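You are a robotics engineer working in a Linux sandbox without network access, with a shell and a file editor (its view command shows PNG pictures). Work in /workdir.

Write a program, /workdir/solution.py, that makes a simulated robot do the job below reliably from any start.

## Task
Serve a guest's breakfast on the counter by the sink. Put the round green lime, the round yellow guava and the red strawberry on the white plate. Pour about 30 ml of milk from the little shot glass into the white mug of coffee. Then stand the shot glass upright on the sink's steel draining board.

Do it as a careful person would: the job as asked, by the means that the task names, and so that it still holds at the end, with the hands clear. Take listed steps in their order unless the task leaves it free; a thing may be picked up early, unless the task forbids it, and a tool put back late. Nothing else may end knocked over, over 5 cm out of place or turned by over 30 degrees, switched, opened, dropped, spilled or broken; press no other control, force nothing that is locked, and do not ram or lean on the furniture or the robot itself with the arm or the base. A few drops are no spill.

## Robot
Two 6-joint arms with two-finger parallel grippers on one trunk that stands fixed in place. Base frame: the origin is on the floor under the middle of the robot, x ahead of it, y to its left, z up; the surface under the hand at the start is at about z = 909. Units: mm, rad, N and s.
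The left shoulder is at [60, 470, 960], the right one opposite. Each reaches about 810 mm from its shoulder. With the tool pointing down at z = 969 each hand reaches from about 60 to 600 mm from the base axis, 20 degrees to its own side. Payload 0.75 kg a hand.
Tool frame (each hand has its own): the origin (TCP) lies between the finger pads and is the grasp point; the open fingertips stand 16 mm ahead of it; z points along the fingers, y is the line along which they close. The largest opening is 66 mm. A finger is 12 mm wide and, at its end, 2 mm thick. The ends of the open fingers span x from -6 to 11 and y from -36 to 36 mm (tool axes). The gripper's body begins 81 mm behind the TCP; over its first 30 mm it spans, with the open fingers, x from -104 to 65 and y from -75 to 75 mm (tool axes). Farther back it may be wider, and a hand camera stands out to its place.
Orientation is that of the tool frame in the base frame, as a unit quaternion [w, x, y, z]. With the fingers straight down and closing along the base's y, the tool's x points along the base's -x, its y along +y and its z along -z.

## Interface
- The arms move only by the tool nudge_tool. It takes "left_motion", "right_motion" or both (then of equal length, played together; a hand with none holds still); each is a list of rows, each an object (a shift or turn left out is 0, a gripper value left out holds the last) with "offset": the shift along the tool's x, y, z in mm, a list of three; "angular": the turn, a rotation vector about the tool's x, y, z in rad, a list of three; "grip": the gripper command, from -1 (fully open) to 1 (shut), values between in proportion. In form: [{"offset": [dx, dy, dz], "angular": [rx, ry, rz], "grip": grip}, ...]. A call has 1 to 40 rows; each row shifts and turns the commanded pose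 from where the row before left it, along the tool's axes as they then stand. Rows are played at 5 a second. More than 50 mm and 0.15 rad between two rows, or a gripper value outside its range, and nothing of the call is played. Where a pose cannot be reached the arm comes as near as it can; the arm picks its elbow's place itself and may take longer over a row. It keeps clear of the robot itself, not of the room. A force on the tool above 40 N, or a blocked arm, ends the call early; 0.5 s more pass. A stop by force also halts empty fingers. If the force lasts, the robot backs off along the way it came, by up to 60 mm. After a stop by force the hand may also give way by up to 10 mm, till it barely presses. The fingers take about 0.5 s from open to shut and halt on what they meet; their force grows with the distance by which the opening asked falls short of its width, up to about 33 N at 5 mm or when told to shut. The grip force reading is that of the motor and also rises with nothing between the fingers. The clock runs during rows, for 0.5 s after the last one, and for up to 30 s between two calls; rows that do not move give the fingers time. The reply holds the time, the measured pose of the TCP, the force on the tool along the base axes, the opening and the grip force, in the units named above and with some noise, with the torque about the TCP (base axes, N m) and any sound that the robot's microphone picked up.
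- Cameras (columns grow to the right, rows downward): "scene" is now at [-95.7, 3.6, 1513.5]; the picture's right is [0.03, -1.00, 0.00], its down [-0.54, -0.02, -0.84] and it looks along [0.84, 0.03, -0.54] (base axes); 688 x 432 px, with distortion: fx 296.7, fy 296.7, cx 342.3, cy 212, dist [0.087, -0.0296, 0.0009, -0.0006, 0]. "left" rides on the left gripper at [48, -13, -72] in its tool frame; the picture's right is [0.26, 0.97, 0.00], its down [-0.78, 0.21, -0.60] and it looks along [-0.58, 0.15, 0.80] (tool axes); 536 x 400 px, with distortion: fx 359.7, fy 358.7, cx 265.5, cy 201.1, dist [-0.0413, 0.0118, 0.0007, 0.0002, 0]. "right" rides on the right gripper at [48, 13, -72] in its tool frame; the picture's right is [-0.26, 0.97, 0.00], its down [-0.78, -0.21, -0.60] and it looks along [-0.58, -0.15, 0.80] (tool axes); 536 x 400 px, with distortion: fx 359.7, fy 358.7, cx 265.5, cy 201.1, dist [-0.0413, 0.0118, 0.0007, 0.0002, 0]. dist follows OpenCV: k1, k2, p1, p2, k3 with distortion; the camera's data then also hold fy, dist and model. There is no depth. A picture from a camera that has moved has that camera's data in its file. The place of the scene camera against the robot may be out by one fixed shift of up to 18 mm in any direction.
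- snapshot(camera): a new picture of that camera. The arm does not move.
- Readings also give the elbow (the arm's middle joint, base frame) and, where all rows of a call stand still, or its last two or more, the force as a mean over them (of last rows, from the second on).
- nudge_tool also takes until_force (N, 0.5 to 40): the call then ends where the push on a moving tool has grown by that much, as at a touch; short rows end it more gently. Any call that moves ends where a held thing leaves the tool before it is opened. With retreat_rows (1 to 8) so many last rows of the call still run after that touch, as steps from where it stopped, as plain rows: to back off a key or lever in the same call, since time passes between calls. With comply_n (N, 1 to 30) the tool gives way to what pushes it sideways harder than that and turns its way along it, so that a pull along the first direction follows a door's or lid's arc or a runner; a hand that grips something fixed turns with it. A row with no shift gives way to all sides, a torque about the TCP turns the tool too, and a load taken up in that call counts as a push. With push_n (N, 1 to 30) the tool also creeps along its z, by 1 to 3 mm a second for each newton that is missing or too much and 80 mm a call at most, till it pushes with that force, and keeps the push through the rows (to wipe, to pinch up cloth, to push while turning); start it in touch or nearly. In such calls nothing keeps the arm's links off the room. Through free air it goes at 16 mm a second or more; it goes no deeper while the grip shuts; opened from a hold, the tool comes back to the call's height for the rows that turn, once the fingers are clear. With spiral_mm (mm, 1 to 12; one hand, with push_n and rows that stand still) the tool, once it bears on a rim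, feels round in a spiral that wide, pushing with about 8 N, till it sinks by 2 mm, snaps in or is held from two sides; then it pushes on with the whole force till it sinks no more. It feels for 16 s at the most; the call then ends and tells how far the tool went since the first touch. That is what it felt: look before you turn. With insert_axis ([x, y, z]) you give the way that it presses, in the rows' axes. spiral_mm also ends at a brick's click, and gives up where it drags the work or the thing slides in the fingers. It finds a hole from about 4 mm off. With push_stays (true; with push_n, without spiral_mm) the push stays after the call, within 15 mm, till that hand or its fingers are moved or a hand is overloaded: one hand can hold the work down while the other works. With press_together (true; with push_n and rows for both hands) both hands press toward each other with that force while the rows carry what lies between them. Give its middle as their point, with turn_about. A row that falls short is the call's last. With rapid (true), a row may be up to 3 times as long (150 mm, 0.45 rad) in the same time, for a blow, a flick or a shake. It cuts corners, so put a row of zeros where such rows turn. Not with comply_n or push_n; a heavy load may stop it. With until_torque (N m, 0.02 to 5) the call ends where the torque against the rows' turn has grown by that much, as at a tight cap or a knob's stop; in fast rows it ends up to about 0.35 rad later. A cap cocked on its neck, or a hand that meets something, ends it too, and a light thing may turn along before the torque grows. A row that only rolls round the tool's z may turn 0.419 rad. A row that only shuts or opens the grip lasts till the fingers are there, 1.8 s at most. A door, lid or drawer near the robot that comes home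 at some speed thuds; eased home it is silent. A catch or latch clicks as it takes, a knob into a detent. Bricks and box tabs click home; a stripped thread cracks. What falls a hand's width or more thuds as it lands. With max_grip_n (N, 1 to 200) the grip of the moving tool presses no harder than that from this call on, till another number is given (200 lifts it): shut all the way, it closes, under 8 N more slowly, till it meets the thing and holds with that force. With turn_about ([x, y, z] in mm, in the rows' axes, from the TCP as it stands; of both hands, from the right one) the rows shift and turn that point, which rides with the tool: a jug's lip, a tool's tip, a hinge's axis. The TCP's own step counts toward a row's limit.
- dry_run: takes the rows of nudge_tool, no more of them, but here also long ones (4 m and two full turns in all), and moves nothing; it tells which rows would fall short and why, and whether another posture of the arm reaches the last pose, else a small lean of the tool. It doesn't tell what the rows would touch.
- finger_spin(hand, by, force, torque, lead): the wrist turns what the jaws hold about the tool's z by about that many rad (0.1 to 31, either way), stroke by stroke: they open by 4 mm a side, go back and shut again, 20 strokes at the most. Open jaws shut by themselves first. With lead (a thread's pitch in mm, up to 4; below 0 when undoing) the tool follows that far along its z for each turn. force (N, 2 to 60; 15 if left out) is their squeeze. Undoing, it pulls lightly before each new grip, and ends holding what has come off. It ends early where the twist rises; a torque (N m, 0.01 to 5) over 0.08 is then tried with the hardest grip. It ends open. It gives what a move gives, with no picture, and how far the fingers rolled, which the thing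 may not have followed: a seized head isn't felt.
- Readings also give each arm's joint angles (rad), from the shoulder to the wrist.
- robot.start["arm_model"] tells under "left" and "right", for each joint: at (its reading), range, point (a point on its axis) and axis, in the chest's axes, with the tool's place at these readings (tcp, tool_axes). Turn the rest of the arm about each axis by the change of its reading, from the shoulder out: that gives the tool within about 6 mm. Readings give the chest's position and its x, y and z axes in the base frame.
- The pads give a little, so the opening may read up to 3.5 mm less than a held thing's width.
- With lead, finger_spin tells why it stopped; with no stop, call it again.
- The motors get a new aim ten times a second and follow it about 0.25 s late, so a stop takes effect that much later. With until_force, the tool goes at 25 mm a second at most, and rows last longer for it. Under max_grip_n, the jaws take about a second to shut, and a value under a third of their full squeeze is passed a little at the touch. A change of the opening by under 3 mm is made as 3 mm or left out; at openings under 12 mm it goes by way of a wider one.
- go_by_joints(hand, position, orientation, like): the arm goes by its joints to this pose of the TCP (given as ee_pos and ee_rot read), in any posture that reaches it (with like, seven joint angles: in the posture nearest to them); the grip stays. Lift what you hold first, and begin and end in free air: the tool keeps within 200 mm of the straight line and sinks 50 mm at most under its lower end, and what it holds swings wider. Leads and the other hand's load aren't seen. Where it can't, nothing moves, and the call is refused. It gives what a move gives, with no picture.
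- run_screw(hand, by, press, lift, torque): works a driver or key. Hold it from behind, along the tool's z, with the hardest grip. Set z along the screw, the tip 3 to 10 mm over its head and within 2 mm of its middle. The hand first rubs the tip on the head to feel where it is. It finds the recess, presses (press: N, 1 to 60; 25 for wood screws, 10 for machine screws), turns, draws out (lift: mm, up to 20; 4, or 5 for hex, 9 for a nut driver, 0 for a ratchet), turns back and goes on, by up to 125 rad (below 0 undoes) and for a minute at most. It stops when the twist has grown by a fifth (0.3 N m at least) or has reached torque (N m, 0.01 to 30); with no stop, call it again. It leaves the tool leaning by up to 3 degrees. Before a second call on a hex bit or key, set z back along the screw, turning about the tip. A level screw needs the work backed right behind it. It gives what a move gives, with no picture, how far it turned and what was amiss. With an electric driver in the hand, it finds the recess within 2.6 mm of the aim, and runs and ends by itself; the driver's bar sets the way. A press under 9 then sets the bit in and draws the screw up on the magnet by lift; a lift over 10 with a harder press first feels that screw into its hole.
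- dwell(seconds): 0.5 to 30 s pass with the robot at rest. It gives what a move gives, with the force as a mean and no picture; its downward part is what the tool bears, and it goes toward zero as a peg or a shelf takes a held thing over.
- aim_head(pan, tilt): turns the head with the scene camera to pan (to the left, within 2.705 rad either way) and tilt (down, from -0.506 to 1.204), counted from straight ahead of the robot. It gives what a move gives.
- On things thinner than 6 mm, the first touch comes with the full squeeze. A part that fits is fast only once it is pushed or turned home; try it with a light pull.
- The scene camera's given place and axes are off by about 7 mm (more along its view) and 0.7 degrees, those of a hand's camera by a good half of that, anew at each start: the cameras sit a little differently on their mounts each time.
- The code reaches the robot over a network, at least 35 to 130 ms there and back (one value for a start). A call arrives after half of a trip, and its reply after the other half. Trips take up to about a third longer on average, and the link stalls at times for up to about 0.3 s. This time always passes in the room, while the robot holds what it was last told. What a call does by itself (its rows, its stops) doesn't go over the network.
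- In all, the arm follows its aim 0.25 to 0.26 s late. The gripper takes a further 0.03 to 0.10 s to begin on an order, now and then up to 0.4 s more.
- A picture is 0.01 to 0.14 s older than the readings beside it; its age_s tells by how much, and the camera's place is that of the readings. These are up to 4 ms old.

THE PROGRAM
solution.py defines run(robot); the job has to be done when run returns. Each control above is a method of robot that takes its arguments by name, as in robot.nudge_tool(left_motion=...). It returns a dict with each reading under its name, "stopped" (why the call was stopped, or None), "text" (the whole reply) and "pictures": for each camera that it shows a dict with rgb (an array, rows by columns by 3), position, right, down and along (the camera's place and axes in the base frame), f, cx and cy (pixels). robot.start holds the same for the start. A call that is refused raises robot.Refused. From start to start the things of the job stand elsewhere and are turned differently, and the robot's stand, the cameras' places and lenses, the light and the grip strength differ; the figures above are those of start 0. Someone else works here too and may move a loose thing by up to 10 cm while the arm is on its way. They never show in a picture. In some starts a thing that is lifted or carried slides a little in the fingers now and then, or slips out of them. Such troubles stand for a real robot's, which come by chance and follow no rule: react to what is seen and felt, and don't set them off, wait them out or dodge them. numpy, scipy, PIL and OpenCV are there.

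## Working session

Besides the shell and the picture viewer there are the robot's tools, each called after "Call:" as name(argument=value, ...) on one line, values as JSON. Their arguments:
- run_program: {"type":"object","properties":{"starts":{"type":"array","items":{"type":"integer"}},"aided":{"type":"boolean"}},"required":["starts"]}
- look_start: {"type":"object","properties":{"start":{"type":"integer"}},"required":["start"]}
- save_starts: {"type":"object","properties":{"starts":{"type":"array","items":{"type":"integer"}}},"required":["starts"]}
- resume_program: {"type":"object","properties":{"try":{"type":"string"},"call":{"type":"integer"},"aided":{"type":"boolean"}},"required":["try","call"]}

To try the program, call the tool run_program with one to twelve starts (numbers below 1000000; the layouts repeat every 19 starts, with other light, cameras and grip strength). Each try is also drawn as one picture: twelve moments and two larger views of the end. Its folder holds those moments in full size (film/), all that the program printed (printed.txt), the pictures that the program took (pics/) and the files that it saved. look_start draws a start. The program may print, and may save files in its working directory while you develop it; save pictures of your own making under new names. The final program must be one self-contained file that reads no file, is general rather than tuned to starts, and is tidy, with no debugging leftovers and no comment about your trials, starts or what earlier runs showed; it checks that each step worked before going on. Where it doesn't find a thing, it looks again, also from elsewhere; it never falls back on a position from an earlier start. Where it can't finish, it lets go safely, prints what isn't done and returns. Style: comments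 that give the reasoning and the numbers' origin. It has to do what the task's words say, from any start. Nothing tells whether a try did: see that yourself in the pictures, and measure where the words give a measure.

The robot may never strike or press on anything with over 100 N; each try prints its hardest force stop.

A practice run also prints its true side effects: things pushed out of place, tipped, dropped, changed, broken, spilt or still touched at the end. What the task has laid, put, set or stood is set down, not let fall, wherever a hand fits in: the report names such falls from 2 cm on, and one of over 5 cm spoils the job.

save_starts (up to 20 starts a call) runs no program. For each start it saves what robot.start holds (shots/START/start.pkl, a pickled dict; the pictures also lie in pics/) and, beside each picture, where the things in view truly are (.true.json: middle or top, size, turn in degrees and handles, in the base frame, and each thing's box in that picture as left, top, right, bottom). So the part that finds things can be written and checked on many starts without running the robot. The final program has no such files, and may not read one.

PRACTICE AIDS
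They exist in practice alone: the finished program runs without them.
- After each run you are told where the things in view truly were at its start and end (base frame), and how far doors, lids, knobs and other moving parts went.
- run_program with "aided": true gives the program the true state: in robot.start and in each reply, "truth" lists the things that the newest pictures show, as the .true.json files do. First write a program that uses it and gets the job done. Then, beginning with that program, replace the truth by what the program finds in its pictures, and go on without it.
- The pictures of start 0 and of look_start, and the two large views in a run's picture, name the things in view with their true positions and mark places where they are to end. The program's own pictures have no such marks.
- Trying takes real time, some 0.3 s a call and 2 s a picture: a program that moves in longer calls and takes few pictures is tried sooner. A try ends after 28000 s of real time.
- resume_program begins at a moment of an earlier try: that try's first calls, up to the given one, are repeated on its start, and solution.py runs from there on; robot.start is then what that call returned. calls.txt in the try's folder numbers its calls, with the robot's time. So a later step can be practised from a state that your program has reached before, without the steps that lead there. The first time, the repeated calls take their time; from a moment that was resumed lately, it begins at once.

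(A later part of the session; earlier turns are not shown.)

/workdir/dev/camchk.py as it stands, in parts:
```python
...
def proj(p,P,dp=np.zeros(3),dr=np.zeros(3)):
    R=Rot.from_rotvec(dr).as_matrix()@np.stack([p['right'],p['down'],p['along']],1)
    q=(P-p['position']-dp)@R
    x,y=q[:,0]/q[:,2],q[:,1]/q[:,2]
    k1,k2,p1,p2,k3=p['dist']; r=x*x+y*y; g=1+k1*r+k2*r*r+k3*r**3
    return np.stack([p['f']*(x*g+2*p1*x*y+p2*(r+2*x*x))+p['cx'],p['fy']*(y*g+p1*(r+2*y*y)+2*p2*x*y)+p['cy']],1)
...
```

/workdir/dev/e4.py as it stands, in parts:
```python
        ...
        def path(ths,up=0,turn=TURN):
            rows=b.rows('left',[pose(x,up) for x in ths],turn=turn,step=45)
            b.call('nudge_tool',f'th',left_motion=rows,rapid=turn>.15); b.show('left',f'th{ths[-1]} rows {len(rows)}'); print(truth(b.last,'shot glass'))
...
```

View /workdir/pics/a.png

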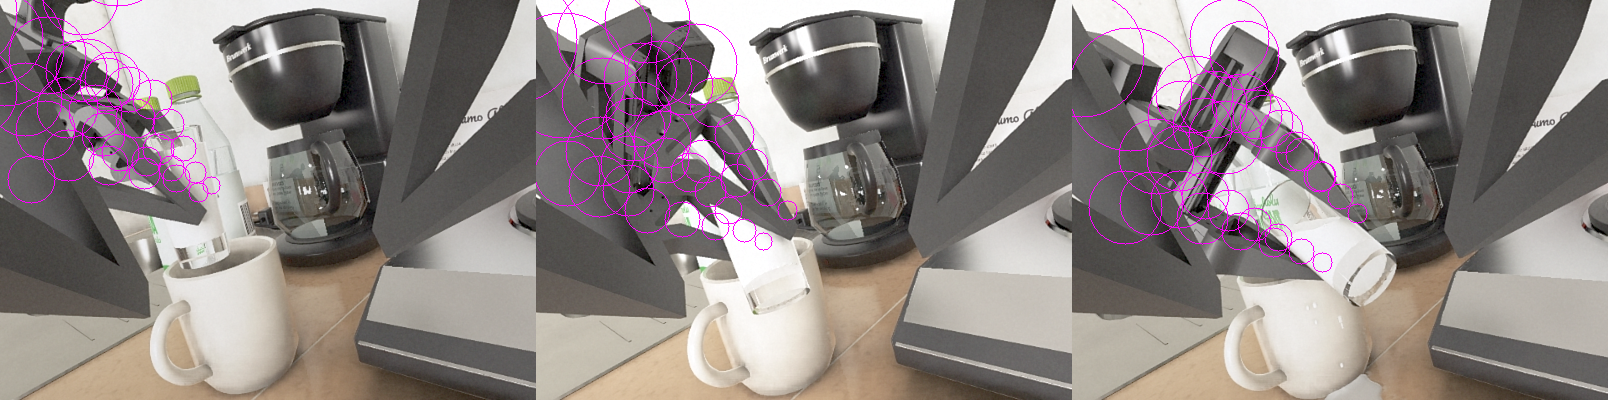

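```bash
cd /workdir; cat > dev/col.py <<'E'
import json,pickle,numpy as np,cv2,sys
sys.path.insert(0,'dev')
from camchk import proj
S={}
for s in range(19):
    d=pickle.load(open(f'shots/{s}/start.pkl','rb'));p=d['pictures']['scene'];im=p['rgb'].astype(float)
    yy,zz=np.meshgrid(np.linspace(-600,600,60),np.linspace(1050,1200,10))
    u=proj(p,np.stack([0*yy.ravel()+900,yy.ravel(),zz.ravel()],1)).astype(int)
    ok=(u[:,0]>=0)&(u[:,0]<688)&(u[:,1]>=0)&(u[:,1]<432); c=im[u[ok,1],u[ok,0]]; c=c[c.sum(1)>np.median(c.sum(1))]; w=np.median(c,0)
    L=np.log((im+4)/(w+4)); F=np.stack([L[...,0]-L[...,1],L[...,1]-L[...,2],L[...,1]],-1)
    print(s,w,end=';')
    for t in json.load(open(f'shots/{s}/pics/000_scene.true.json'))['things']:
        if 'box' in t and t['name'] in('lime','guava','strawberry','side plate','shot glass','lid','coffee mug','sponge'):
            b=t['box'];cx=(b[0]+b[2])//2;cy=(b[1]+b[3])//2+(10 if t['name']=='coffee mug' else 0);r=max(2,min(b[2]-b[0],b[3]-b[1])//4)
            S.setdefault(t['name'],[]).append(np.median(F[cy-r:cy+r+1,cx-r:cx+r+1].reshape(-1,3),0))
        if t['name']=='draining board':
            for n,o in(('steel',[0,0,0]),('tile',[-130,-330,0]),('tile2',[0,-760,0]),('band',[62,-88,25])):
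                q=proj(p,np.array([t['top']])+o)[0].astype(int); S.setdefault(n,[]).append(np.median(F[q[1]-2:q[1]+3,q[0]-4:q[0]+5].reshape(-1,3),0))
print()
for k,v in S.items(): print(k.ljust(12),*[np.percentile(v,q,axis=0).round(2) for q in(0,15,50,85,100)])
E
python3 dev/col.py
```

```text
0 [207. 205. 198.];1 [226.  221.  216.5];2 [230.  232.  227.5];3 [236. 233. 226.];4 [213. 203. 191.];5 [237. 246. 253.];6 [222. 223. 226.];7 [239. 243. 243.];8 [223. 222. 222.];9 [219. 219. 215.];10 [230. 229. 222.];11 [232. 232. 231.];12 [230. 226. 219.];13 [216. 217. 209.];14 [202. 201. 201.];15 [246. 225. 208.];16 [225. 226. 225.];17 [206. 203. 194.];18 [247. 243. 233.];
strawberry   [ 1.12  0.19 -1.6 ] [ 1.18  0.21 -1.53] [ 1.21  0.23 -1.39] [ 1.24  0.26 -1.34] [ 1.34  0.27 -1.29]
guava        [ 0.01  0.88 -0.31] [ 0.03  0.97 -0.3 ] [ 0.04  0.98 -0.21] [ 0.05  1.   -0.11] [ 0.06  1.01 -0.08]
lime         [-0.41  1.   -0.74] [-0.38  1.04 -0.56] [-0.34  1.08 -0.42] [-0.31  1.11 -0.33] [-0.23  1.16 -0.22]
shot glass   [-0.    0.01 -0.42] [ 0.01  0.02 -0.03] [0.02 0.03 0.03] [0.03 0.05 0.07] [0.08 0.11 0.11]
coffee mug   [ 0.02  0.02 -0.31] [ 0.02  0.03 -0.13] [ 0.04  0.05 -0.06] [0.05 0.08 0.  ] [0.09 0.11 0.06]
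steel        [-0.    0.07 -0.68] [ 0.01  0.09 -0.65] [ 0.02  0.1  -0.54] [ 0.05  0.13 -0.32] [ 0.07  0.15 -0.29]
tile         [ 0.06  0.09 -1.16] [ 0.22  0.26 -0.8 ] [ 0.25  0.29 -0.68] [ 0.26  0.31 -0.46] [ 0.29  0.34 -0.2 ]
tile2        [ 0.04  0.24 -0.81] [ 0.22  0.26 -0.76] [ 0.24  0.29 -0.59] [ 0.26  0.34 -0.47] [ 0.28  0.83 -0.21]
band         [-0.84  0.1  -1.11] [-0.48  0.1  -0.75] [-0.08  0.22 -0.57] [ 0.01  0.47 -0.43] [ 0.06  0.88 -0.28]
side plate   [ 0.01  0.05 -0.38] [ 0.02  0.07 -0.29] [ 0.02  0.08 -0.16] [ 0.04  0.09 -0.09] [ 0.05  0.11 -0.05]
lid          [-0.18  0.93 -0.39] [-0.17  1.01 -0.21] [-0.13  1.07 -0.1 ] [-0.09  1.15 -0.03] [-0.08  1.2  -0.02]
sponge       [-0.38  0.32 -1.15] [-0.38  0.33 -1.08] [-0.36  0.34 -1.04] [-0.34  0.38 -0.91] [-0.34  0.38 -0.9 ]
```

```bash
cd /workdir; cat > dev/p1.py <<'E'
"""Serve breakfast: fruit on the plate, 30 ml of milk in the coffee, glass on the draining board.

The scene camera finds things to within a centimetre or two. The hand cameras then measure them
against the fingers, from close by, where the few degrees that a hand is off no longer count.
The right hand moves the fruit; the left hand pours in steps and reads the milk's level between.
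Units: mm, ml, N and rad, in the base frame unless said otherwise.
"""
import math

import cv2
import numpy as np
from scipy.optimize import brentq
from scipy.spatial.transform import Rotation

# ---------------------------------------------------------------------------------------------
# The things' measured sizes. Heights count from the counter.

COUNTER = 923.0                       # height of the counter and of the draining board
UP = np.array([0.0, 0.0, 1.0])
FRUITS = {                            # length, width, height
    "lime": (45.0, 39.0, 41.0),
    "guava": (50.0, 44.0, 46.0),
    "strawberry": (37.0, 29.0, 29.0),
}
PLATE_RADIUS, PLATE_HEIGHT, PLATE_FLOOR = 94.5, 23.0, 8.0
MUG_RADIUS, MUG_BORE, MUG_HEIGHT = 40.0, 36.0, 88.0      # outer and inner radius, height
HANDLE_REACH, HANDLE_TOP = 78.0, 78.0                    # from the mug's axis; height
BOTTLE_RADIUS, BOTTLE_HEIGHT = 33.0, 243.0
GLASS_HEIGHT, GLASS_RIM, GLASS_FOOT = 80.0, 20.0, 16.5   # outer radii at the rim and the foot
BOARD_FROM_CORNER = (155.0, 100.0)    # the board's middle, from the steel's front right corner
CLUTTER_HEIGHT = 70.0                 # the hot plate, the tallest thing round the fruit


class Trouble(Exception):
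    """A step did not work as meant; whoever catches this looks again or gives up."""


# ---------------------------------------------------------------------------------------------
# Geometry

def unit(v):
    return v / np.linalg.norm(v, axis=-1, keepdims=True)


def turn(rotvec):
    return Rotation.from_rotvec(rotvec).as_matrix()


def turn_of(matrix):
    return Rotation.from_matrix(matrix).as_rotvec()


def level(heading):
    """The level unit vector with this heading."""
    return np.array([math.cos(heading), math.sin(heading), 0.0])


def heading_of(v):
    return math.atan2(v[1], v[0])


def apart(a, b):
    """Distance as seen from above."""
    return math.hypot(a[0] - b[0], a[1] - b[1])


def on_counter(xy, height=0.0):
    return np.array([xy[0], xy[1], COUNTER + height])


def tool_axes(heading, pitch):
    """Fingers along the heading and pitched down, closing level, with the camera underneath."""
    z = math.cos(pitch) * level(heading) - math.sin(pitch) * UP
    y = np.cross(UP, level(heading))
    return np.stack([np.cross(y, z), y, z], axis=1)


def arc(radius, height, start=-180.0, stop=180.0, n=24):
    """Points on a level circle; the angles are degrees from x, which faces the camera."""
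    a = np.radians(np.linspace(start, stop, n, endpoint=stop - start < 360))
    return np.stack([radius * np.cos(a), radius * np.sin(a), np.full(n, float(height))], axis=1)


def line(a, b, n):
    return np.linspace(np.array(a, float), np.array(b, float), n)


def ramp(x, zero, one):
    """0 at `zero` and 1 at `one`, straight between: a soft threshold."""
    return np.clip((x - zero) / (one - zero), 0.0, 1.0)


# ---------------------------------------------------------------------------------------------
# Pictures

class View:
    """A picture with its camera. `shift` corrects the camera's place."""

    def __init__(self, picture, shift=0.0):
        self.rgb = np.asarray(picture["rgb"], np.float32)
        self.eye = np.array(picture["position"], float) + shift
        self.axes = np.stack([picture["right"], picture["down"], picture["along"]], axis=1)
        self.matrix = np.array([[picture["f"], 0, picture["cx"]],
                                [0, picture.get("fy", picture["f"]), picture["cy"]], [0, 0, 1.0]])
        self.dist = np.array(picture.get("dist", np.zeros(5)), float)
        self.set_white(np.full(3, 225.0))

    def set_white(self, white):
        """Colour as logarithms against white, which shade and exposure leave nearly alone."""
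        smooth = cv2.GaussianBlur(self.rgb, (0, 0), 0.6)
        r, g, b = np.moveaxis(np.log((smooth + 4) / (white + 4)).astype(np.float32), -1, 0)
        self.red, self.yellow, self.light = r - g, g - b, g

    def project(self, points):
        q = (points - self.eye) @ self.axes
        depth = np.maximum(q[..., 2], 1.0)
        x, y = q[..., 0] / depth, q[..., 1] / depth
        k1, k2, p1, p2, k3 = self.dist
        rr = np.minimum(x * x + y * y, 2.2)      # the lens model folds back beyond the corners
        gain = 1 + rr * (k1 + rr * (k2 + rr * k3))
        u = x * gain + 2 * p1 * x * y + p2 * (rr + 2 * x * x)
        v = y * gain + 2 * p2 * x * y + p1 * (rr + 2 * y * y)
        return np.stack([u, v], axis=-1) * self.matrix[[0, 1], [0, 1]] + self.matrix[:2, 2]

    def rays(self, pixels):
        flat = cv2.undistortPoints(np.array(pixels, float).reshape(-1, 1, 2), self.matrix, self.dist)
        return unit(np.c_[flat.reshape(-1, 2), np.ones(len(flat))] @ self.axes.T)

    def at_height(self, ray, z):
        return self.eye + ray * (z - self.eye[2]) / min(ray[2], -1e-3)

    def outline(self, points, grow=0):
        """Mask of the convex outline of these points."""
        mask = np.zeros(self.light.shape, np.uint8)
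        hull = cv2.convexHull(np.clip(self.project(points), -5000, 5000).round().astype(np.int32))
        cv2.fillConvexPoly(mask, hull, 1)
        return cv2.dilate(mask, np.ones((2 * grow + 1,) * 2, np.uint8)) > 0

    def facing(self, origins, points, axes=UP):
        """Places a round thing's points at each origin, its x facing the camera, z on its axis."""
        axes = np.broadcast_to(axes, origins.shape)
        y = unit(np.cross(axes, self.eye - origins))
        return origins[:, None] + points @ np.stack([np.cross(y, axes), y, axes], axis=1)


def sample(image, pixels):
    """The image at a table of pixels (rows x columns x 2); NaN outside of it."""
    pixels = np.ascontiguousarray(pixels, np.float32)
    return cv2.remap(np.asarray(image, np.float32), pixels, None, cv2.INTER_LINEAR,
                     borderMode=cv2.BORDER_CONSTANT, borderValue=(math.nan,) * 4)


def row_means(values, hidden=0.0):
    """Mean of each row without its NaNs; `hidden` where over three quarters are NaN."""
    seen = np.isfinite(values).sum(axis=1)
    means = np.nansum(values, axis=1) / np.maximum(seen, 1)
    return np.where(seen * 4 >= values.shape[1], means, hidden)


def best_on_grid(score, x_range, y_range, step):
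    """The point of the counter that scores best, by a coarse grid and a fine one round its best."""
    for _ in range(2):
        xs, ys = np.meshgrid(np.arange(*x_range, step), np.arange(*y_range, step))
        spots = np.stack([xs.ravel(), ys.ravel(), np.full(xs.size, COUNTER)], axis=1)
        scores = np.concatenate([score(part) for part in np.array_split(spots, len(spots) // 4000 + 1)])
        best = spots[np.argmax(scores)]
        x_range, y_range = [(c - 1.5 * step, c + 1.5 * step) for c in best[:2]]
        step /= 6
    return best, float(scores.max())

E
cat > dev/p2.py <<'E'

# ---------------------------------------------------------------------------------------------
# Finding things in the scene camera's picture
#
# Against the white wall, (red, yellow) of View.set_white measure: tile (0.25, 0.29), china, milk
# and steel (0.02, 0.03 to 0.10), lime (-0.34, 1.08), guava (0.04, 0.98), strawberry (1.2, 0.23),
# bottle caps (-0.13, 1.07). The thresholds lie about half way between these.

WORK_X, WORK_Y = (200.0, 760.0), (-800.0, 520.0)     # the part of the counter the arms reach


def fruit_colour(view, name):
    if name == "strawberry":
        return (view.red > 0.62) & (view.light + view.red > -1.3)
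    ripe = (view.yellow > 0.66) & (view.light > -1.3)
    if name == "lime":
        return ripe & (view.red < -0.11) & (view.red > -0.75)
    return ripe & (view.red >= -0.11) & (view.red < 0.2)


def blobs(mask, least):
    """Outlines of the mask's patches, without specks and threads."""
    mask = cv2.morphologyEx(mask.astype(np.uint8), cv2.MORPH_OPEN, np.ones((least, least), np.uint8))
    return [c[:, 0] for c in cv2.findContours(mask, cv2.RETR_EXTERNAL, cv2.CHAIN_APPROX_NONE)[0]]


def cylinder_points(foot, radius, height):
    return foot + np.vstack([arc(radius, 0.0), arc(radius, height)])


class Scene(View):
    """The scene camera's picture, balanced on the wall behind the counter."""

    def __init__(self, picture):
        super().__init__(picture)
        wall = np.array([line((900, -600, z), (900, 600, z), 60) for z in range(1050, 1200, 15)])
        colours = sample(self.rgb, self.project(wall)).reshape(-1, 3)
        colours = colours[np.isfinite(colours[:, 0])]
        brightness = colours.sum(axis=1)
        self.set_white(np.median(colours[brightness >= np.median(brightness)], axis=0))
        tint = np.maximum(np.abs(self.red - 0.02), np.abs(self.yellow - 0.05))
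        self.grey = ramp(tint, 0.20, 0.07)
        self.white = self.grey * ramp(self.light, -0.85, -0.35)
        self.dark = ramp(self.light, -0.7, -1.2)
        self.tile = ramp(self.red, 0.06, 0.20) * ramp(self.red, 0.6, 0.45) * ramp(self.yellow, 0.7, 0.55)

    def mean(self, image, spots, points, hidden=0.0):
        """The image's mean over a round thing's points, for the thing standing on each spot."""
        return row_means(sample(image, self.project(self.facing(spots, points))), hidden)

    def fruit(self, name):
        """Middle of the patch with the fruit's colour, size and roundness, or None."""
        length, width, height = FRUITS[name]
        best, least = None, 1.0
        for outline in blobs(fruit_colour(self, name), 3):
            rays = self.rays(outline)
            mean_ray = unit(rays.mean(axis=0))
            middle = self.at_height(mean_ray, COUNTER + height / 2)
            if not (WORK_X[0] - 40 < middle[0] < WORK_X[1] and WORK_Y[0] < middle[1] < WORK_Y[1]):
                continue
            side = unit(np.cross(mean_ray, UP))
            flat = rays @ np.stack([side, np.cross(mean_ray, side)], axis=1)
            flat = (flat * np.linalg.norm(middle - self.eye)).astype(np.float32)
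            # The outline runs through the edge pixels' middles: one pixel, 2.5 mm, is missing.
            short, long = np.sort(cv2.minAreaRect(flat)[1]) + 2.5
            fill = cv2.contourArea(flat) / max(cv2.contourArea(cv2.convexHull(flat)), 1.0)
            # Smaller is forgiven sooner than larger: another fruit may hide a part of this one.
            misfit = (max((long - length) / 14, (width - long) / 16, 0) ** 2
                      + max((short - length) / 10, (width - short) / 22, 0) ** 2
                      + max(0.9 - fill, 0) ** 2 / 0.3 ** 2)
            if name != "strawberry":      # the sponge's yellow side carries a dark green pad
                ring = middle + 0.8 * length * (arc(1, 0)[:, :1] * side + arc(1, 0)[:, 1:2] * np.cross(mean_ray, side))
                pad = (self.red < -0.2) & (self.yellow < 0.55) & (self.light < -0.6)
                misfit += 6 * row_means(sample(pad, self.project(ring[None])))[0]
            if misfit < least:
                best, least = middle, misfit
        return best

    def plate(self):
        """Foot of the white disc with tile all round it, or None."""
        inside = np.vstack([arc(PLATE_RADIUS - 6, PLATE_HEIGHT - 3, n=32), arc(70, 14)])
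        outside = arc(PLATE_RADIUS + 7, PLATE_HEIGHT - 3, n=32)
        spot, score = best_on_grid(
            lambda s: self.mean(self.white, s, inside) - self.mean(self.white, s, outside, 1.0)
            + 0.3 * self.mean(self.tile, s, outside), WORK_X, WORK_Y, 9.0)
        return spot if score > 0.7 else None

    def mug(self):
        """Foot of the white cylinder with dark coffee behind the near side of its rim, or None."""
        wall = np.vstack([arc(MUG_RADIUS - 1, z, -65, 65, 7) for z in (18, 38, 58, 80)])
        coffee = np.vstack([arc(MUG_BORE - 6, MUG_HEIGHT, -55, 55, 7), arc(18, MUG_HEIGHT, -60, 60, 4)])
        rim = arc(MUG_RADIUS - 2, MUG_HEIGHT)
        beside = np.vstack([line((0, s * 45, 20), (0, s * 45, 85), 6) for s in (-1, 1)]
                           + [arc(44, 0, -50, 50, 8)])
        spot, score = best_on_grid(
            lambda s: self.mean(self.white, s, wall) + self.mean(self.dark, s, coffee)
            + 0.5 * self.mean(self.white, s, rim) - self.mean(self.white, s, beside, 1.0),
            WORK_X, WORK_Y, 7.0)
        return spot if score > 1.5 else None

    def handle(self, mug):
        """Headings where the handle may stick out: all where no bare tile shows in its place."""
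        loop = np.array([(58, 0, 71), (68, 0, 62), (72, 0, 48), (68, 0, 34), (58, 0, 24)], float)
        headings = np.radians(np.arange(0, 360, 10))
        points = np.array([mug + loop @ turn(h * UP).T for h in headings])
        return headings[row_means(sample(self.white, self.project(points))) > 0.45]

    def bottles(self):
        """Feet of the bottles: a green band low down and a yellow-green cap right over it."""
        green = ramp(self.red, -0.15, -0.45) * ramp(self.yellow, 0.9, 0.7)
        cap = ramp(self.yellow, 0.5, 0.85) * ramp(self.red, 0.1, 0.0)
        band = np.vstack([arc(BOTTLE_RADIUS, z, -60, 60, 7) for z in (16, 26, 36)])
        top = np.vstack([arc(14, BOTTLE_HEIGHT - 1, n=8), arc(16, BOTTLE_HEIGHT - 11, -60, 60, 5)])
        found = []
        while len(found) < 4:
            def score(spots):
                free = np.ones(len(spots))
                for other in found:
                    free *= np.linalg.norm(spots - other, axis=1) > 1.8 * BOTTLE_RADIUS
                return free * (self.mean(cap, spots, top) + self.mean(green, spots, band))
            spot, value = best_on_grid(score, (WORK_X[0], 860), WORK_Y, 9.0)
            if value < 1.1:
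                break
            found.append(spot)
        return found

    def glass(self, mug, others):
        """Foot of the small white body that stands out from all round it, or None.

        `others` are (foot, radius) of things where the glass cannot stand. The mug may hide a part.
        """
        milky = np.clip(self.light, -1.2, 0.0) - 0.7 * (1 - self.grey)
        hidden = milky.copy()
        if mug is not None:
            hidden[self.outline(cylinder_points(mug, MUG_RADIUS, MUG_HEIGHT), 1)] = np.nan
        body = np.vstack([arc(14, z, -50, 50, 4) for z in (17, 28, 39, 50)] + [arc(8, 62, n=4)])
        left, right = [line((0, s * 21, 15), (0, s * 24, 65), 7) for s in (1, -1)]
        below, above = arc(18, 4, -45, 45, 6), arc(22, 76, 135, 225, 6)

        def score(spots):
            values = sample(hidden, self.project(self.facing(spots, body)))
            inner = row_means(values, -2.0)
            spread = row_means(np.abs(values - inner[:, None]))
            gaps = np.array([np.minimum(inner - self.mean(hidden, spots, part, -0.9), 1.0)
                             for part in (left, right, below, above)])
            total = gaps.mean(axis=0) + 0.5 * gaps[:2].min(axis=0) - 2 * spread + 0.5 * inner
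            for foot, radius in others:
                total -= 2.0 * (np.linalg.norm(spots - foot, axis=1) < radius + 12)
            return total
        spot, value = best_on_grid(score, WORK_X, (-350.0, WORK_Y[1]), 5.0)
        self.last_score = value
        return spot if value > 0.35 else None

    def board(self):
        """Middle of the draining board, from the corner where the sink's steel meets the tiles."""
        def edges(d):     # points d inside the steel's front edge and its right edge
            return line((d, 20, 0), (d, 330, 0), 24), line((20, d, 0), (190, d, 0), 16)

        def score(spots):
            inner, outer = [[row_means(sample(self.tile, self.project(spots[:, None] + e)), 0.5)
                             for e in edges(d)] for d in (6.0, -6.0)]
            return (outer[0] - inner[0] + outer[1] - inner[1]) / 2
        corner, value = best_on_grid(score, WORK_X, (-100.0, WORK_Y[1]), 6.0)
        self.last_score = value
        return corner + (*BOARD_FROM_CORNER, 0.0) if value > 0.5 else None

    def clutter(self, known):
        """Distance from each 4 mm cell of the counter to where anything but tile shows.

        `known` are (foot, radius, height) of things that are reckoned with by their own shapes.
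        """
        other = (self.red < 0.08) | (self.yellow > 0.66) | (self.red > 0.62) | (self.light < -1.7)
        for thing in known:
            other &= ~self.outline(cylinder_points(*thing), 2)
        xs, ys = np.meshgrid(np.arange(*WORK_X, 4.0), np.arange(*WORK_Y, 4.0), indexing="ij")
        cells = sample(other, self.project(np.stack([xs, ys, np.full(xs.shape, COUNTER)], axis=-1))) > 0.5
        cells = cv2.morphologyEx(cells.astype(np.uint8), cv2.MORPH_OPEN, np.ones((4, 4), np.uint8))
        return 4.0 * cv2.distanceTransform(1 - cells, cv2.DIST_L2, 5)

E
cat > dev/tscene.py <<'E'
import json,pickle,sys,time,glob
exec(open('dev/p1.py').read()+open('dev/p2.py').read())
def truths(s):
    T={}
    for c in ['scene','right','left']:
        for t in json.load(open(f'shots/{s}/pics/000_{c}.true.json'))['things']:
            if t['name']=='side plate' and 'top' not in t: continue
            if t['name']=='water bottle': T.setdefault('bottles',{})[tuple(t['centre'])]=1; continue
            T[t['name']]=np.array(t.get('centre',t.get('top')))
            if t['name']=='coffee mug': T['coffee mug']-=19*level(math.radians(t['yaw'])); T['yaw']=t['yaw']
    return T
if __name__=='__main__':
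  tiles=[]
  for s in (map(int,sys.argv[1:]) if len(sys.argv)>1 else range(19)):
    d=pickle.load(open(f'shots/{s}/start.pkl','rb'));t0=time.time();S=Scene(d['pictures']['scene']);T=truths(s)
    F={n:S.fruit(n) for n in FRUITS}; F['side plate']=pl=S.plate(); F['coffee mug']=m=S.mug(); B=S.bottles()
    F['shot glass']=S.glass(m,[(m,40),(pl,94)]+[(b,33) for b in B]); gs=S.last_score; F['draining board']=S.board()
    E={k:(None if v is None else (v-T[k])[:2].round().astype(int).tolist()) for k,v in F.items()}
    h=np.degrees(S.handle(m)); dh=np.abs((h-T['yaw']+180)%360-180)
    bt=[T['draining board']+o for o in((95,-88,0),(102,-163,0))]
    print(s,*[f'{k[:5]}{v}' for k,v in E.items()],'bot',[min(((b-t)[:2].round().astype(int).tolist() for t in bt),key=np.linalg.norm) for b in B],'g%.2f b%.2f'%(gs,S.last_score),'h',len(h),dh.min().round() if len(h) else None,'%.1fs'%(time.time()-t0))
    C=S.clutter([(pl,PLATE_RADIUS+3,PLATE_HEIGHT)]+[(on_counter(F[n]),FRUITS[n][0]/2+2,FRUITS[n][2]) for n in FRUITS if F[n] is not None])
    im=cv2.cvtColor((255*ramp(C,0,40)).astype(np.uint8),cv2.COLOR_GRAY2BGR)
    for k,v in F.items():
        if v is not None: cv2.circle(im,(int((v[1]-WORK_Y[0])/4),int((v[0]-WORK_X[0])/4)),5,(0,0,255),1)
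    tiles.append(im[::-1,::-1])
  tiles+=[tiles[0]*0]*(-len(tiles)%4)
  cv2.imwrite('pics/a.png',np.vstack([np.hstack(tiles[i:i+4]) for i in range(0,len(tiles),4)]))
E
python3 dev/tscene.py
```

```text
0 lime[8, -19] guava[4, -17] straw[7, -17] side [12, -14] coffe[11, -14] shot [14, -12] drain[43, -9] bot [[20, -13], [20, -12]] g1.30 b0.75 h 5 0.0 0.4s
1 lime[16, 3] guava[16, 5] straw[17, 2] side [16, 7] coffe[14, 10] shot [13, 11] drain[39, 12] bot [[21, 11], [13, 11]] g1.34 b0.87 h 3 1.0 0.3s
2 lime[-13, -10] guava[-11, -12] straw[-13, -11] side [-12, -5] coffe[-15, 0] shot [-8, 3] drain[14, -3] bot [[-8, -1], [-14, 0]] g1.34 b0.98 h 7 4.0 0.3s
3 lime[11, 9] guava[13, 5] straw[12, 9] side [14, 11] coffe[16, 19] shot [22, 24] drain[45, 25] bot [[28, 24], [30, 22]] g1.38 b0.96 h 13 4.0 0.3s
4 lime[6, -15] guava[5, -13] straw[3, -16] side [8, -10] coffe[7, -10] shot [16, -3] drain[36, -5] bot [[10, -4], [17, -5]] g1.36 b0.99 h 8 1.0 0.3s
5 lime[14, -2] guava[11, 2] straw[10, 5] side [18, 3] coffe[18, 1] shot [19, 5] drain[50, 3] bot [[24, 6], [25, 6]] g1.42 b1.00 h 9 2.0 0.3s
6 lime[-5, 9] guava[-8, 13] straw[-8, 11] side [-2, 9] coffe[-2, 7] shot [3, 5] drain[28, 3] bot [[5, 8], [-10, 4]] g1.30 b0.96 h 5 29.0 0.3sTraceback (most recent call last):
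  File "/workdir/dev/tscene.py", line 17, in <module>
    F['shot glass']=S.glass(m,[(m,40),(pl,94)]+[(b,33) for b in B]); gs=S.last_score; F['draining board']=S.board()
                    ~~~~~~~^^^^^^^^^^^^^^^^^^^^^^^^^^^^^^^^^^^^^^^^
  File "<string>", line 320, in glass
  File "<string>", line 165, in best_on_grid
  File "<string>", line 318, in score
TypeError: unsupported operand type(s) for -: 'float' and 'NoneType'
```

View /workdir/pics/a.png

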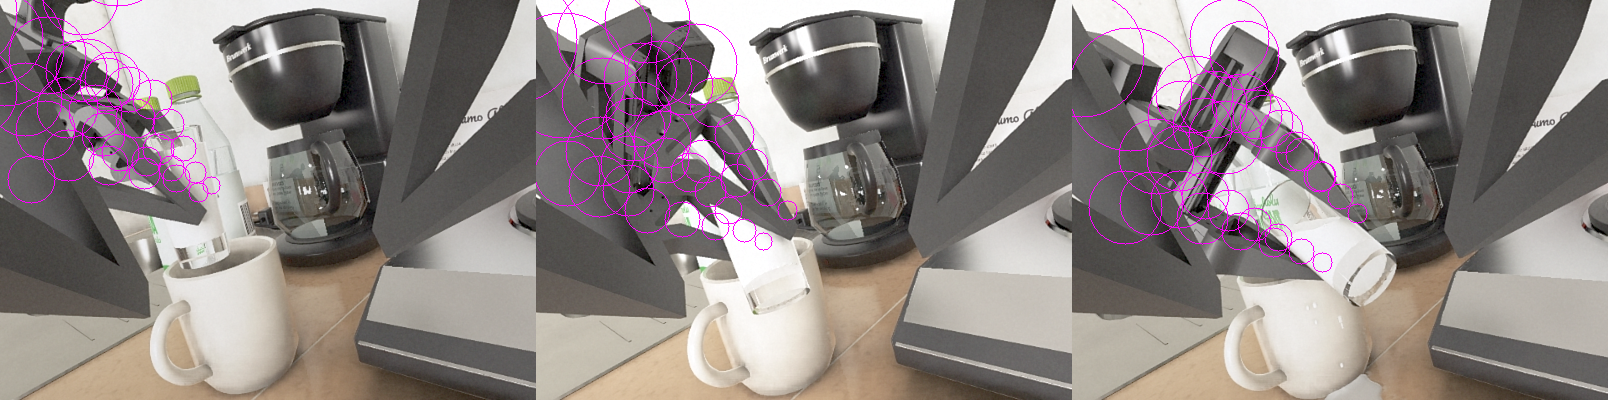

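```bash
cd /workdir; python3 - <<'E'
import pickle
exec(open('dev/p1.py').read()+open('dev/p2.py').read())
rows=[]
for s in (7,14):
    S=Scene(pickle.load(open(f'shots/{s}/start.pkl','rb'))['pictures']['scene'])
    y0=60 if s==7 else 160
    rows.append(np.hstack([cv2.resize((255*m[y0:y0+170,200:560]).astype(np.uint8),None,fx=1.5,fy=1.5) for m in(S.white,S.tile,S.dark)]))
cv2.imwrite('pics/a.png',np.vstack(rows))
E
```

```text
(no output)
```

View /workdir/pics/a.png

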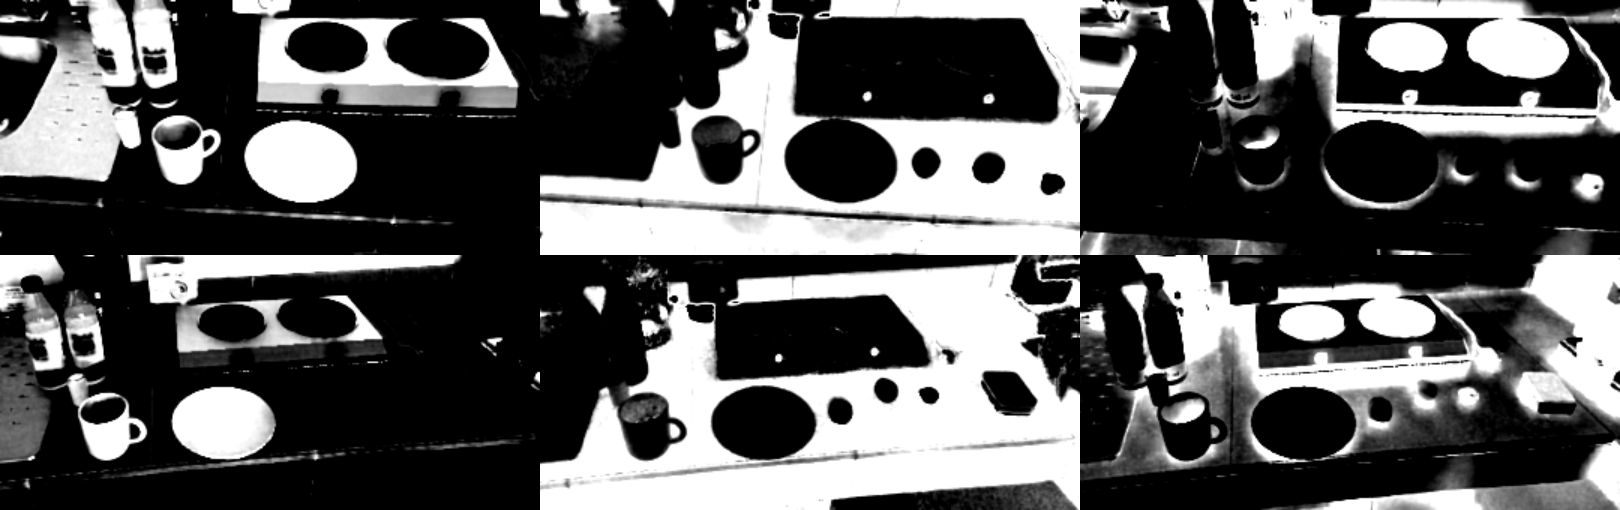

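```bash
cd /workdir; ls; ls dev; cat dev/p1.py
```

```text
dev
pics
runs
shots
solution.py
start0
tab.py
camchk.py
col.py
crop.py
e1.py
e2.py
e3.py
e4.py
handchk.py
lag.py
lib0.py
mont.py
ovl.py
p1.py
p2.py
tscene.py
"""Serve breakfast: fruit on the plate, 30 ml of milk in the coffee, glass on the draining board.

The scene camera finds things to within a centimetre or two. The hand cameras then measure them
against the fingers, from close by, where the few degrees that a hand is off no longer count.
The right hand moves the fruit; the left hand pours in steps and reads the milk's level between.
Units: mm, ml, N and rad, in the base frame unless said otherwise.
"""
import math

import cv2
import numpy as np
from scipy.optimize import brentq
from scipy.spatial.transform import Rotation

# ---------------------------------------------------------------------------------------------
# The things' measured sizes. Heights count from the counter.

COUNTER = 923.0                       # height of the counter and of the draining board
UP = np.array([0.0, 0.0, 1.0])
FRUITS = {                            # length, width, height
    "lime": (45.0, 39.0, 41.0),
    "guava": (50.0, 44.0, 46.0),
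    "strawberry": (37.0, 29.0, 29.0),
}
PLATE_RADIUS, PLATE_HEIGHT, PLATE_FLOOR = 94.5, 23.0, 8.0
MUG_RADIUS, MUG_BORE, MUG_HEIGHT = 40.0, 36.0, 88.0      # outer and inner radius, height
HANDLE_REACH, HANDLE_TOP = 78.0, 78.0                    # from the mug's axis; height
BOTTLE_RADIUS, BOTTLE_HEIGHT = 33.0, 243.0
GLASS_HEIGHT, GLASS_RIM, GLASS_FOOT = 80.0, 20.0, 16.5   # outer radii at the rim and the foot
BOARD_FROM_CORNER = (155.0, 100.0)    # the board's middle, from the steel's front right corner
CLUTTER_HEIGHT = 70.0                 # the hot plate, the tallest thing round the fruit


class Trouble(Exception):
    """A step did not work as meant; whoever catches this looks again or gives up."""


# ---------------------------------------------------------------------------------------------
# Geometry

def unit(v):
    return v / np.linalg.norm(v, axis=-1, keepdims=True)


def turn(rotvec):
    return Rotation.from_rotvec(rotvec).as_matrix()


def turn_of(matrix):
    return Rotation.from_matrix(matrix).as_rotvec()


def level(heading):
    """The level unit vector with this heading."""
    return np.array([math.cos(heading), math.sin(heading), 0.0])


def heading_of(v):
    return math.atan2(v[1], v[0])


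def apart(a, b):
    """Distance as seen from above."""
    return math.hypot(a[0] - b[0], a[1] - b[1])


def on_counter(xy, height=0.0):
    return np.array([xy[0], xy[1], COUNTER + height])


def tool_axes(heading, pitch):
    """Fingers along the heading and pitched down, closing level, with the camera underneath."""
    z = math.cos(pitch) * level(heading) - math.sin(pitch) * UP
    y = np.cross(UP, level(heading))
    return np.stack([np.cross(y, z), y, z], axis=1)


def arc(radius, height, start=-180.0, stop=180.0, n=24):
    """Points on a level circle; the angles are degrees from x, which faces the camera."""
    a = np.radians(np.linspace(start, stop, n, endpoint=stop - start < 360))
    return np.stack([radius * np.cos(a), radius * np.sin(a), np.full(n, float(height))], axis=1)


def line(a, b, n):
    return np.linspace(np.array(a, float), np.array(b, float), n)


def ramp(x, zero, one):
    """0 at `zero` and 1 at `one`, straight between: a soft threshold."""
    return np.clip((x - zero) / (one - zero), 0.0, 1.0)


# ---------------------------------------------------------------------------------------------
# Pictures

class View:
    """A picture with its camera. `shift` corrects the camera's place."""

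    def __init__(self, picture, shift=0.0):
        self.rgb = np.asarray(picture["rgb"], np.float32)
        self.eye = np.array(picture["position"], float) + shift
        self.axes = np.stack([picture["right"], picture["down"], picture["along"]], axis=1)
        self.matrix = np.array([[picture["f"], 0, picture["cx"]],
                                [0, picture.get("fy", picture["f"]), picture["cy"]], [0, 0, 1.0]])
        self.dist = np.array(picture.get("dist", np.zeros(5)), float)
        self.set_white(np.full(3, 225.0))

    def set_white(self, white):
        """Colour as logarithms against white, which shade and exposure leave nearly alone."""
        smooth = cv2.GaussianBlur(self.rgb, (0, 0), 0.6)
        r, g, b = np.moveaxis(np.log((smooth + 4) / (white + 4)).astype(np.float32), -1, 0)
        self.red, self.yellow, self.light = r - g, g - b, g

    def project(self, points):
        q = (points - self.eye) @ self.axes
        depth = np.maximum(q[..., 2], 1.0)
        x, y = q[..., 0] / depth, q[..., 1] / depth
        k1, k2, p1, p2, k3 = self.dist
        rr = np.minimum(x * x + y * y, 2.2)      # the lens model folds back beyond the corners
        gain = 1 + rr * (k1 + rr * (k2 + rr * k3))
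        u = x * gain + 2 * p1 * x * y + p2 * (rr + 2 * x * x)
        v = y * gain + 2 * p2 * x * y + p1 * (rr + 2 * y * y)
        return np.stack([u, v], axis=-1) * self.matrix[[0, 1], [0, 1]] + self.matrix[:2, 2]

    def rays(self, pixels):
        flat = cv2.undistortPoints(np.array(pixels, float).reshape(-1, 1, 2), self.matrix, self.dist)
        return unit(np.c_[flat.reshape(-1, 2), np.ones(len(flat))] @ self.axes.T)

    def at_height(self, ray, z):
        return self.eye + ray * (z - self.eye[2]) / min(ray[2], -1e-3)

    def outline(self, points, grow=0):
        """Mask of the convex outline of these points."""
        mask = np.zeros(self.light.shape, np.uint8)
        hull = cv2.convexHull(np.clip(self.project(points), -5000, 5000).round().astype(np.int32))
        cv2.fillConvexPoly(mask, hull, 1)
        return cv2.dilate(mask, np.ones((2 * grow + 1,) * 2, np.uint8)) > 0

    def facing(self, origins, points, axes=UP):
        """Places a round thing's points at each origin, its x facing the camera, z on its axis."""
        axes = np.broadcast_to(axes, origins.shape)
        y = unit(np.cross(axes, self.eye - origins))
        return origins[:, None] + points @ np.stack([np.cross(y, axes), y, axes], axis=1)


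def sample(image, pixels):
    """The image at a table of pixels (rows x columns x 2); NaN outside of it."""
    pixels = np.ascontiguousarray(pixels, np.float32)
    return cv2.remap(np.asarray(image, np.float32), pixels, None, cv2.INTER_LINEAR,
                     borderMode=cv2.BORDER_CONSTANT, borderValue=(math.nan,) * 4)


def row_means(values, hidden=0.0):
    """Mean of each row without its NaNs; `hidden` where over three quarters are NaN."""
    seen = np.isfinite(values).sum(axis=1)
    means = np.nansum(values, axis=1) / np.maximum(seen, 1)
    return np.where(seen * 4 >= values.shape[1], means, hidden)


def best_on_grid(score, x_range, y_range, step):
    """The point of the counter that scores best, by a coarse grid and a fine one round its best."""
    for _ in range(2):
        xs, ys = np.meshgrid(np.arange(*x_range, step), np.arange(*y_range, step))
        spots = np.stack([xs.ravel(), ys.ravel(), np.full(xs.size, COUNTER)], axis=1)
        scores = np.concatenate([score(part) for part in np.array_split(spots, len(spots) // 4000 + 1)])
        best = spots[np.argmax(scores)]
        x_range, y_range = [(c - 1.5 * step, c + 1.5 * step) for c in best[:2]]
        step /= 6
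    return best, float(scores.max())
```

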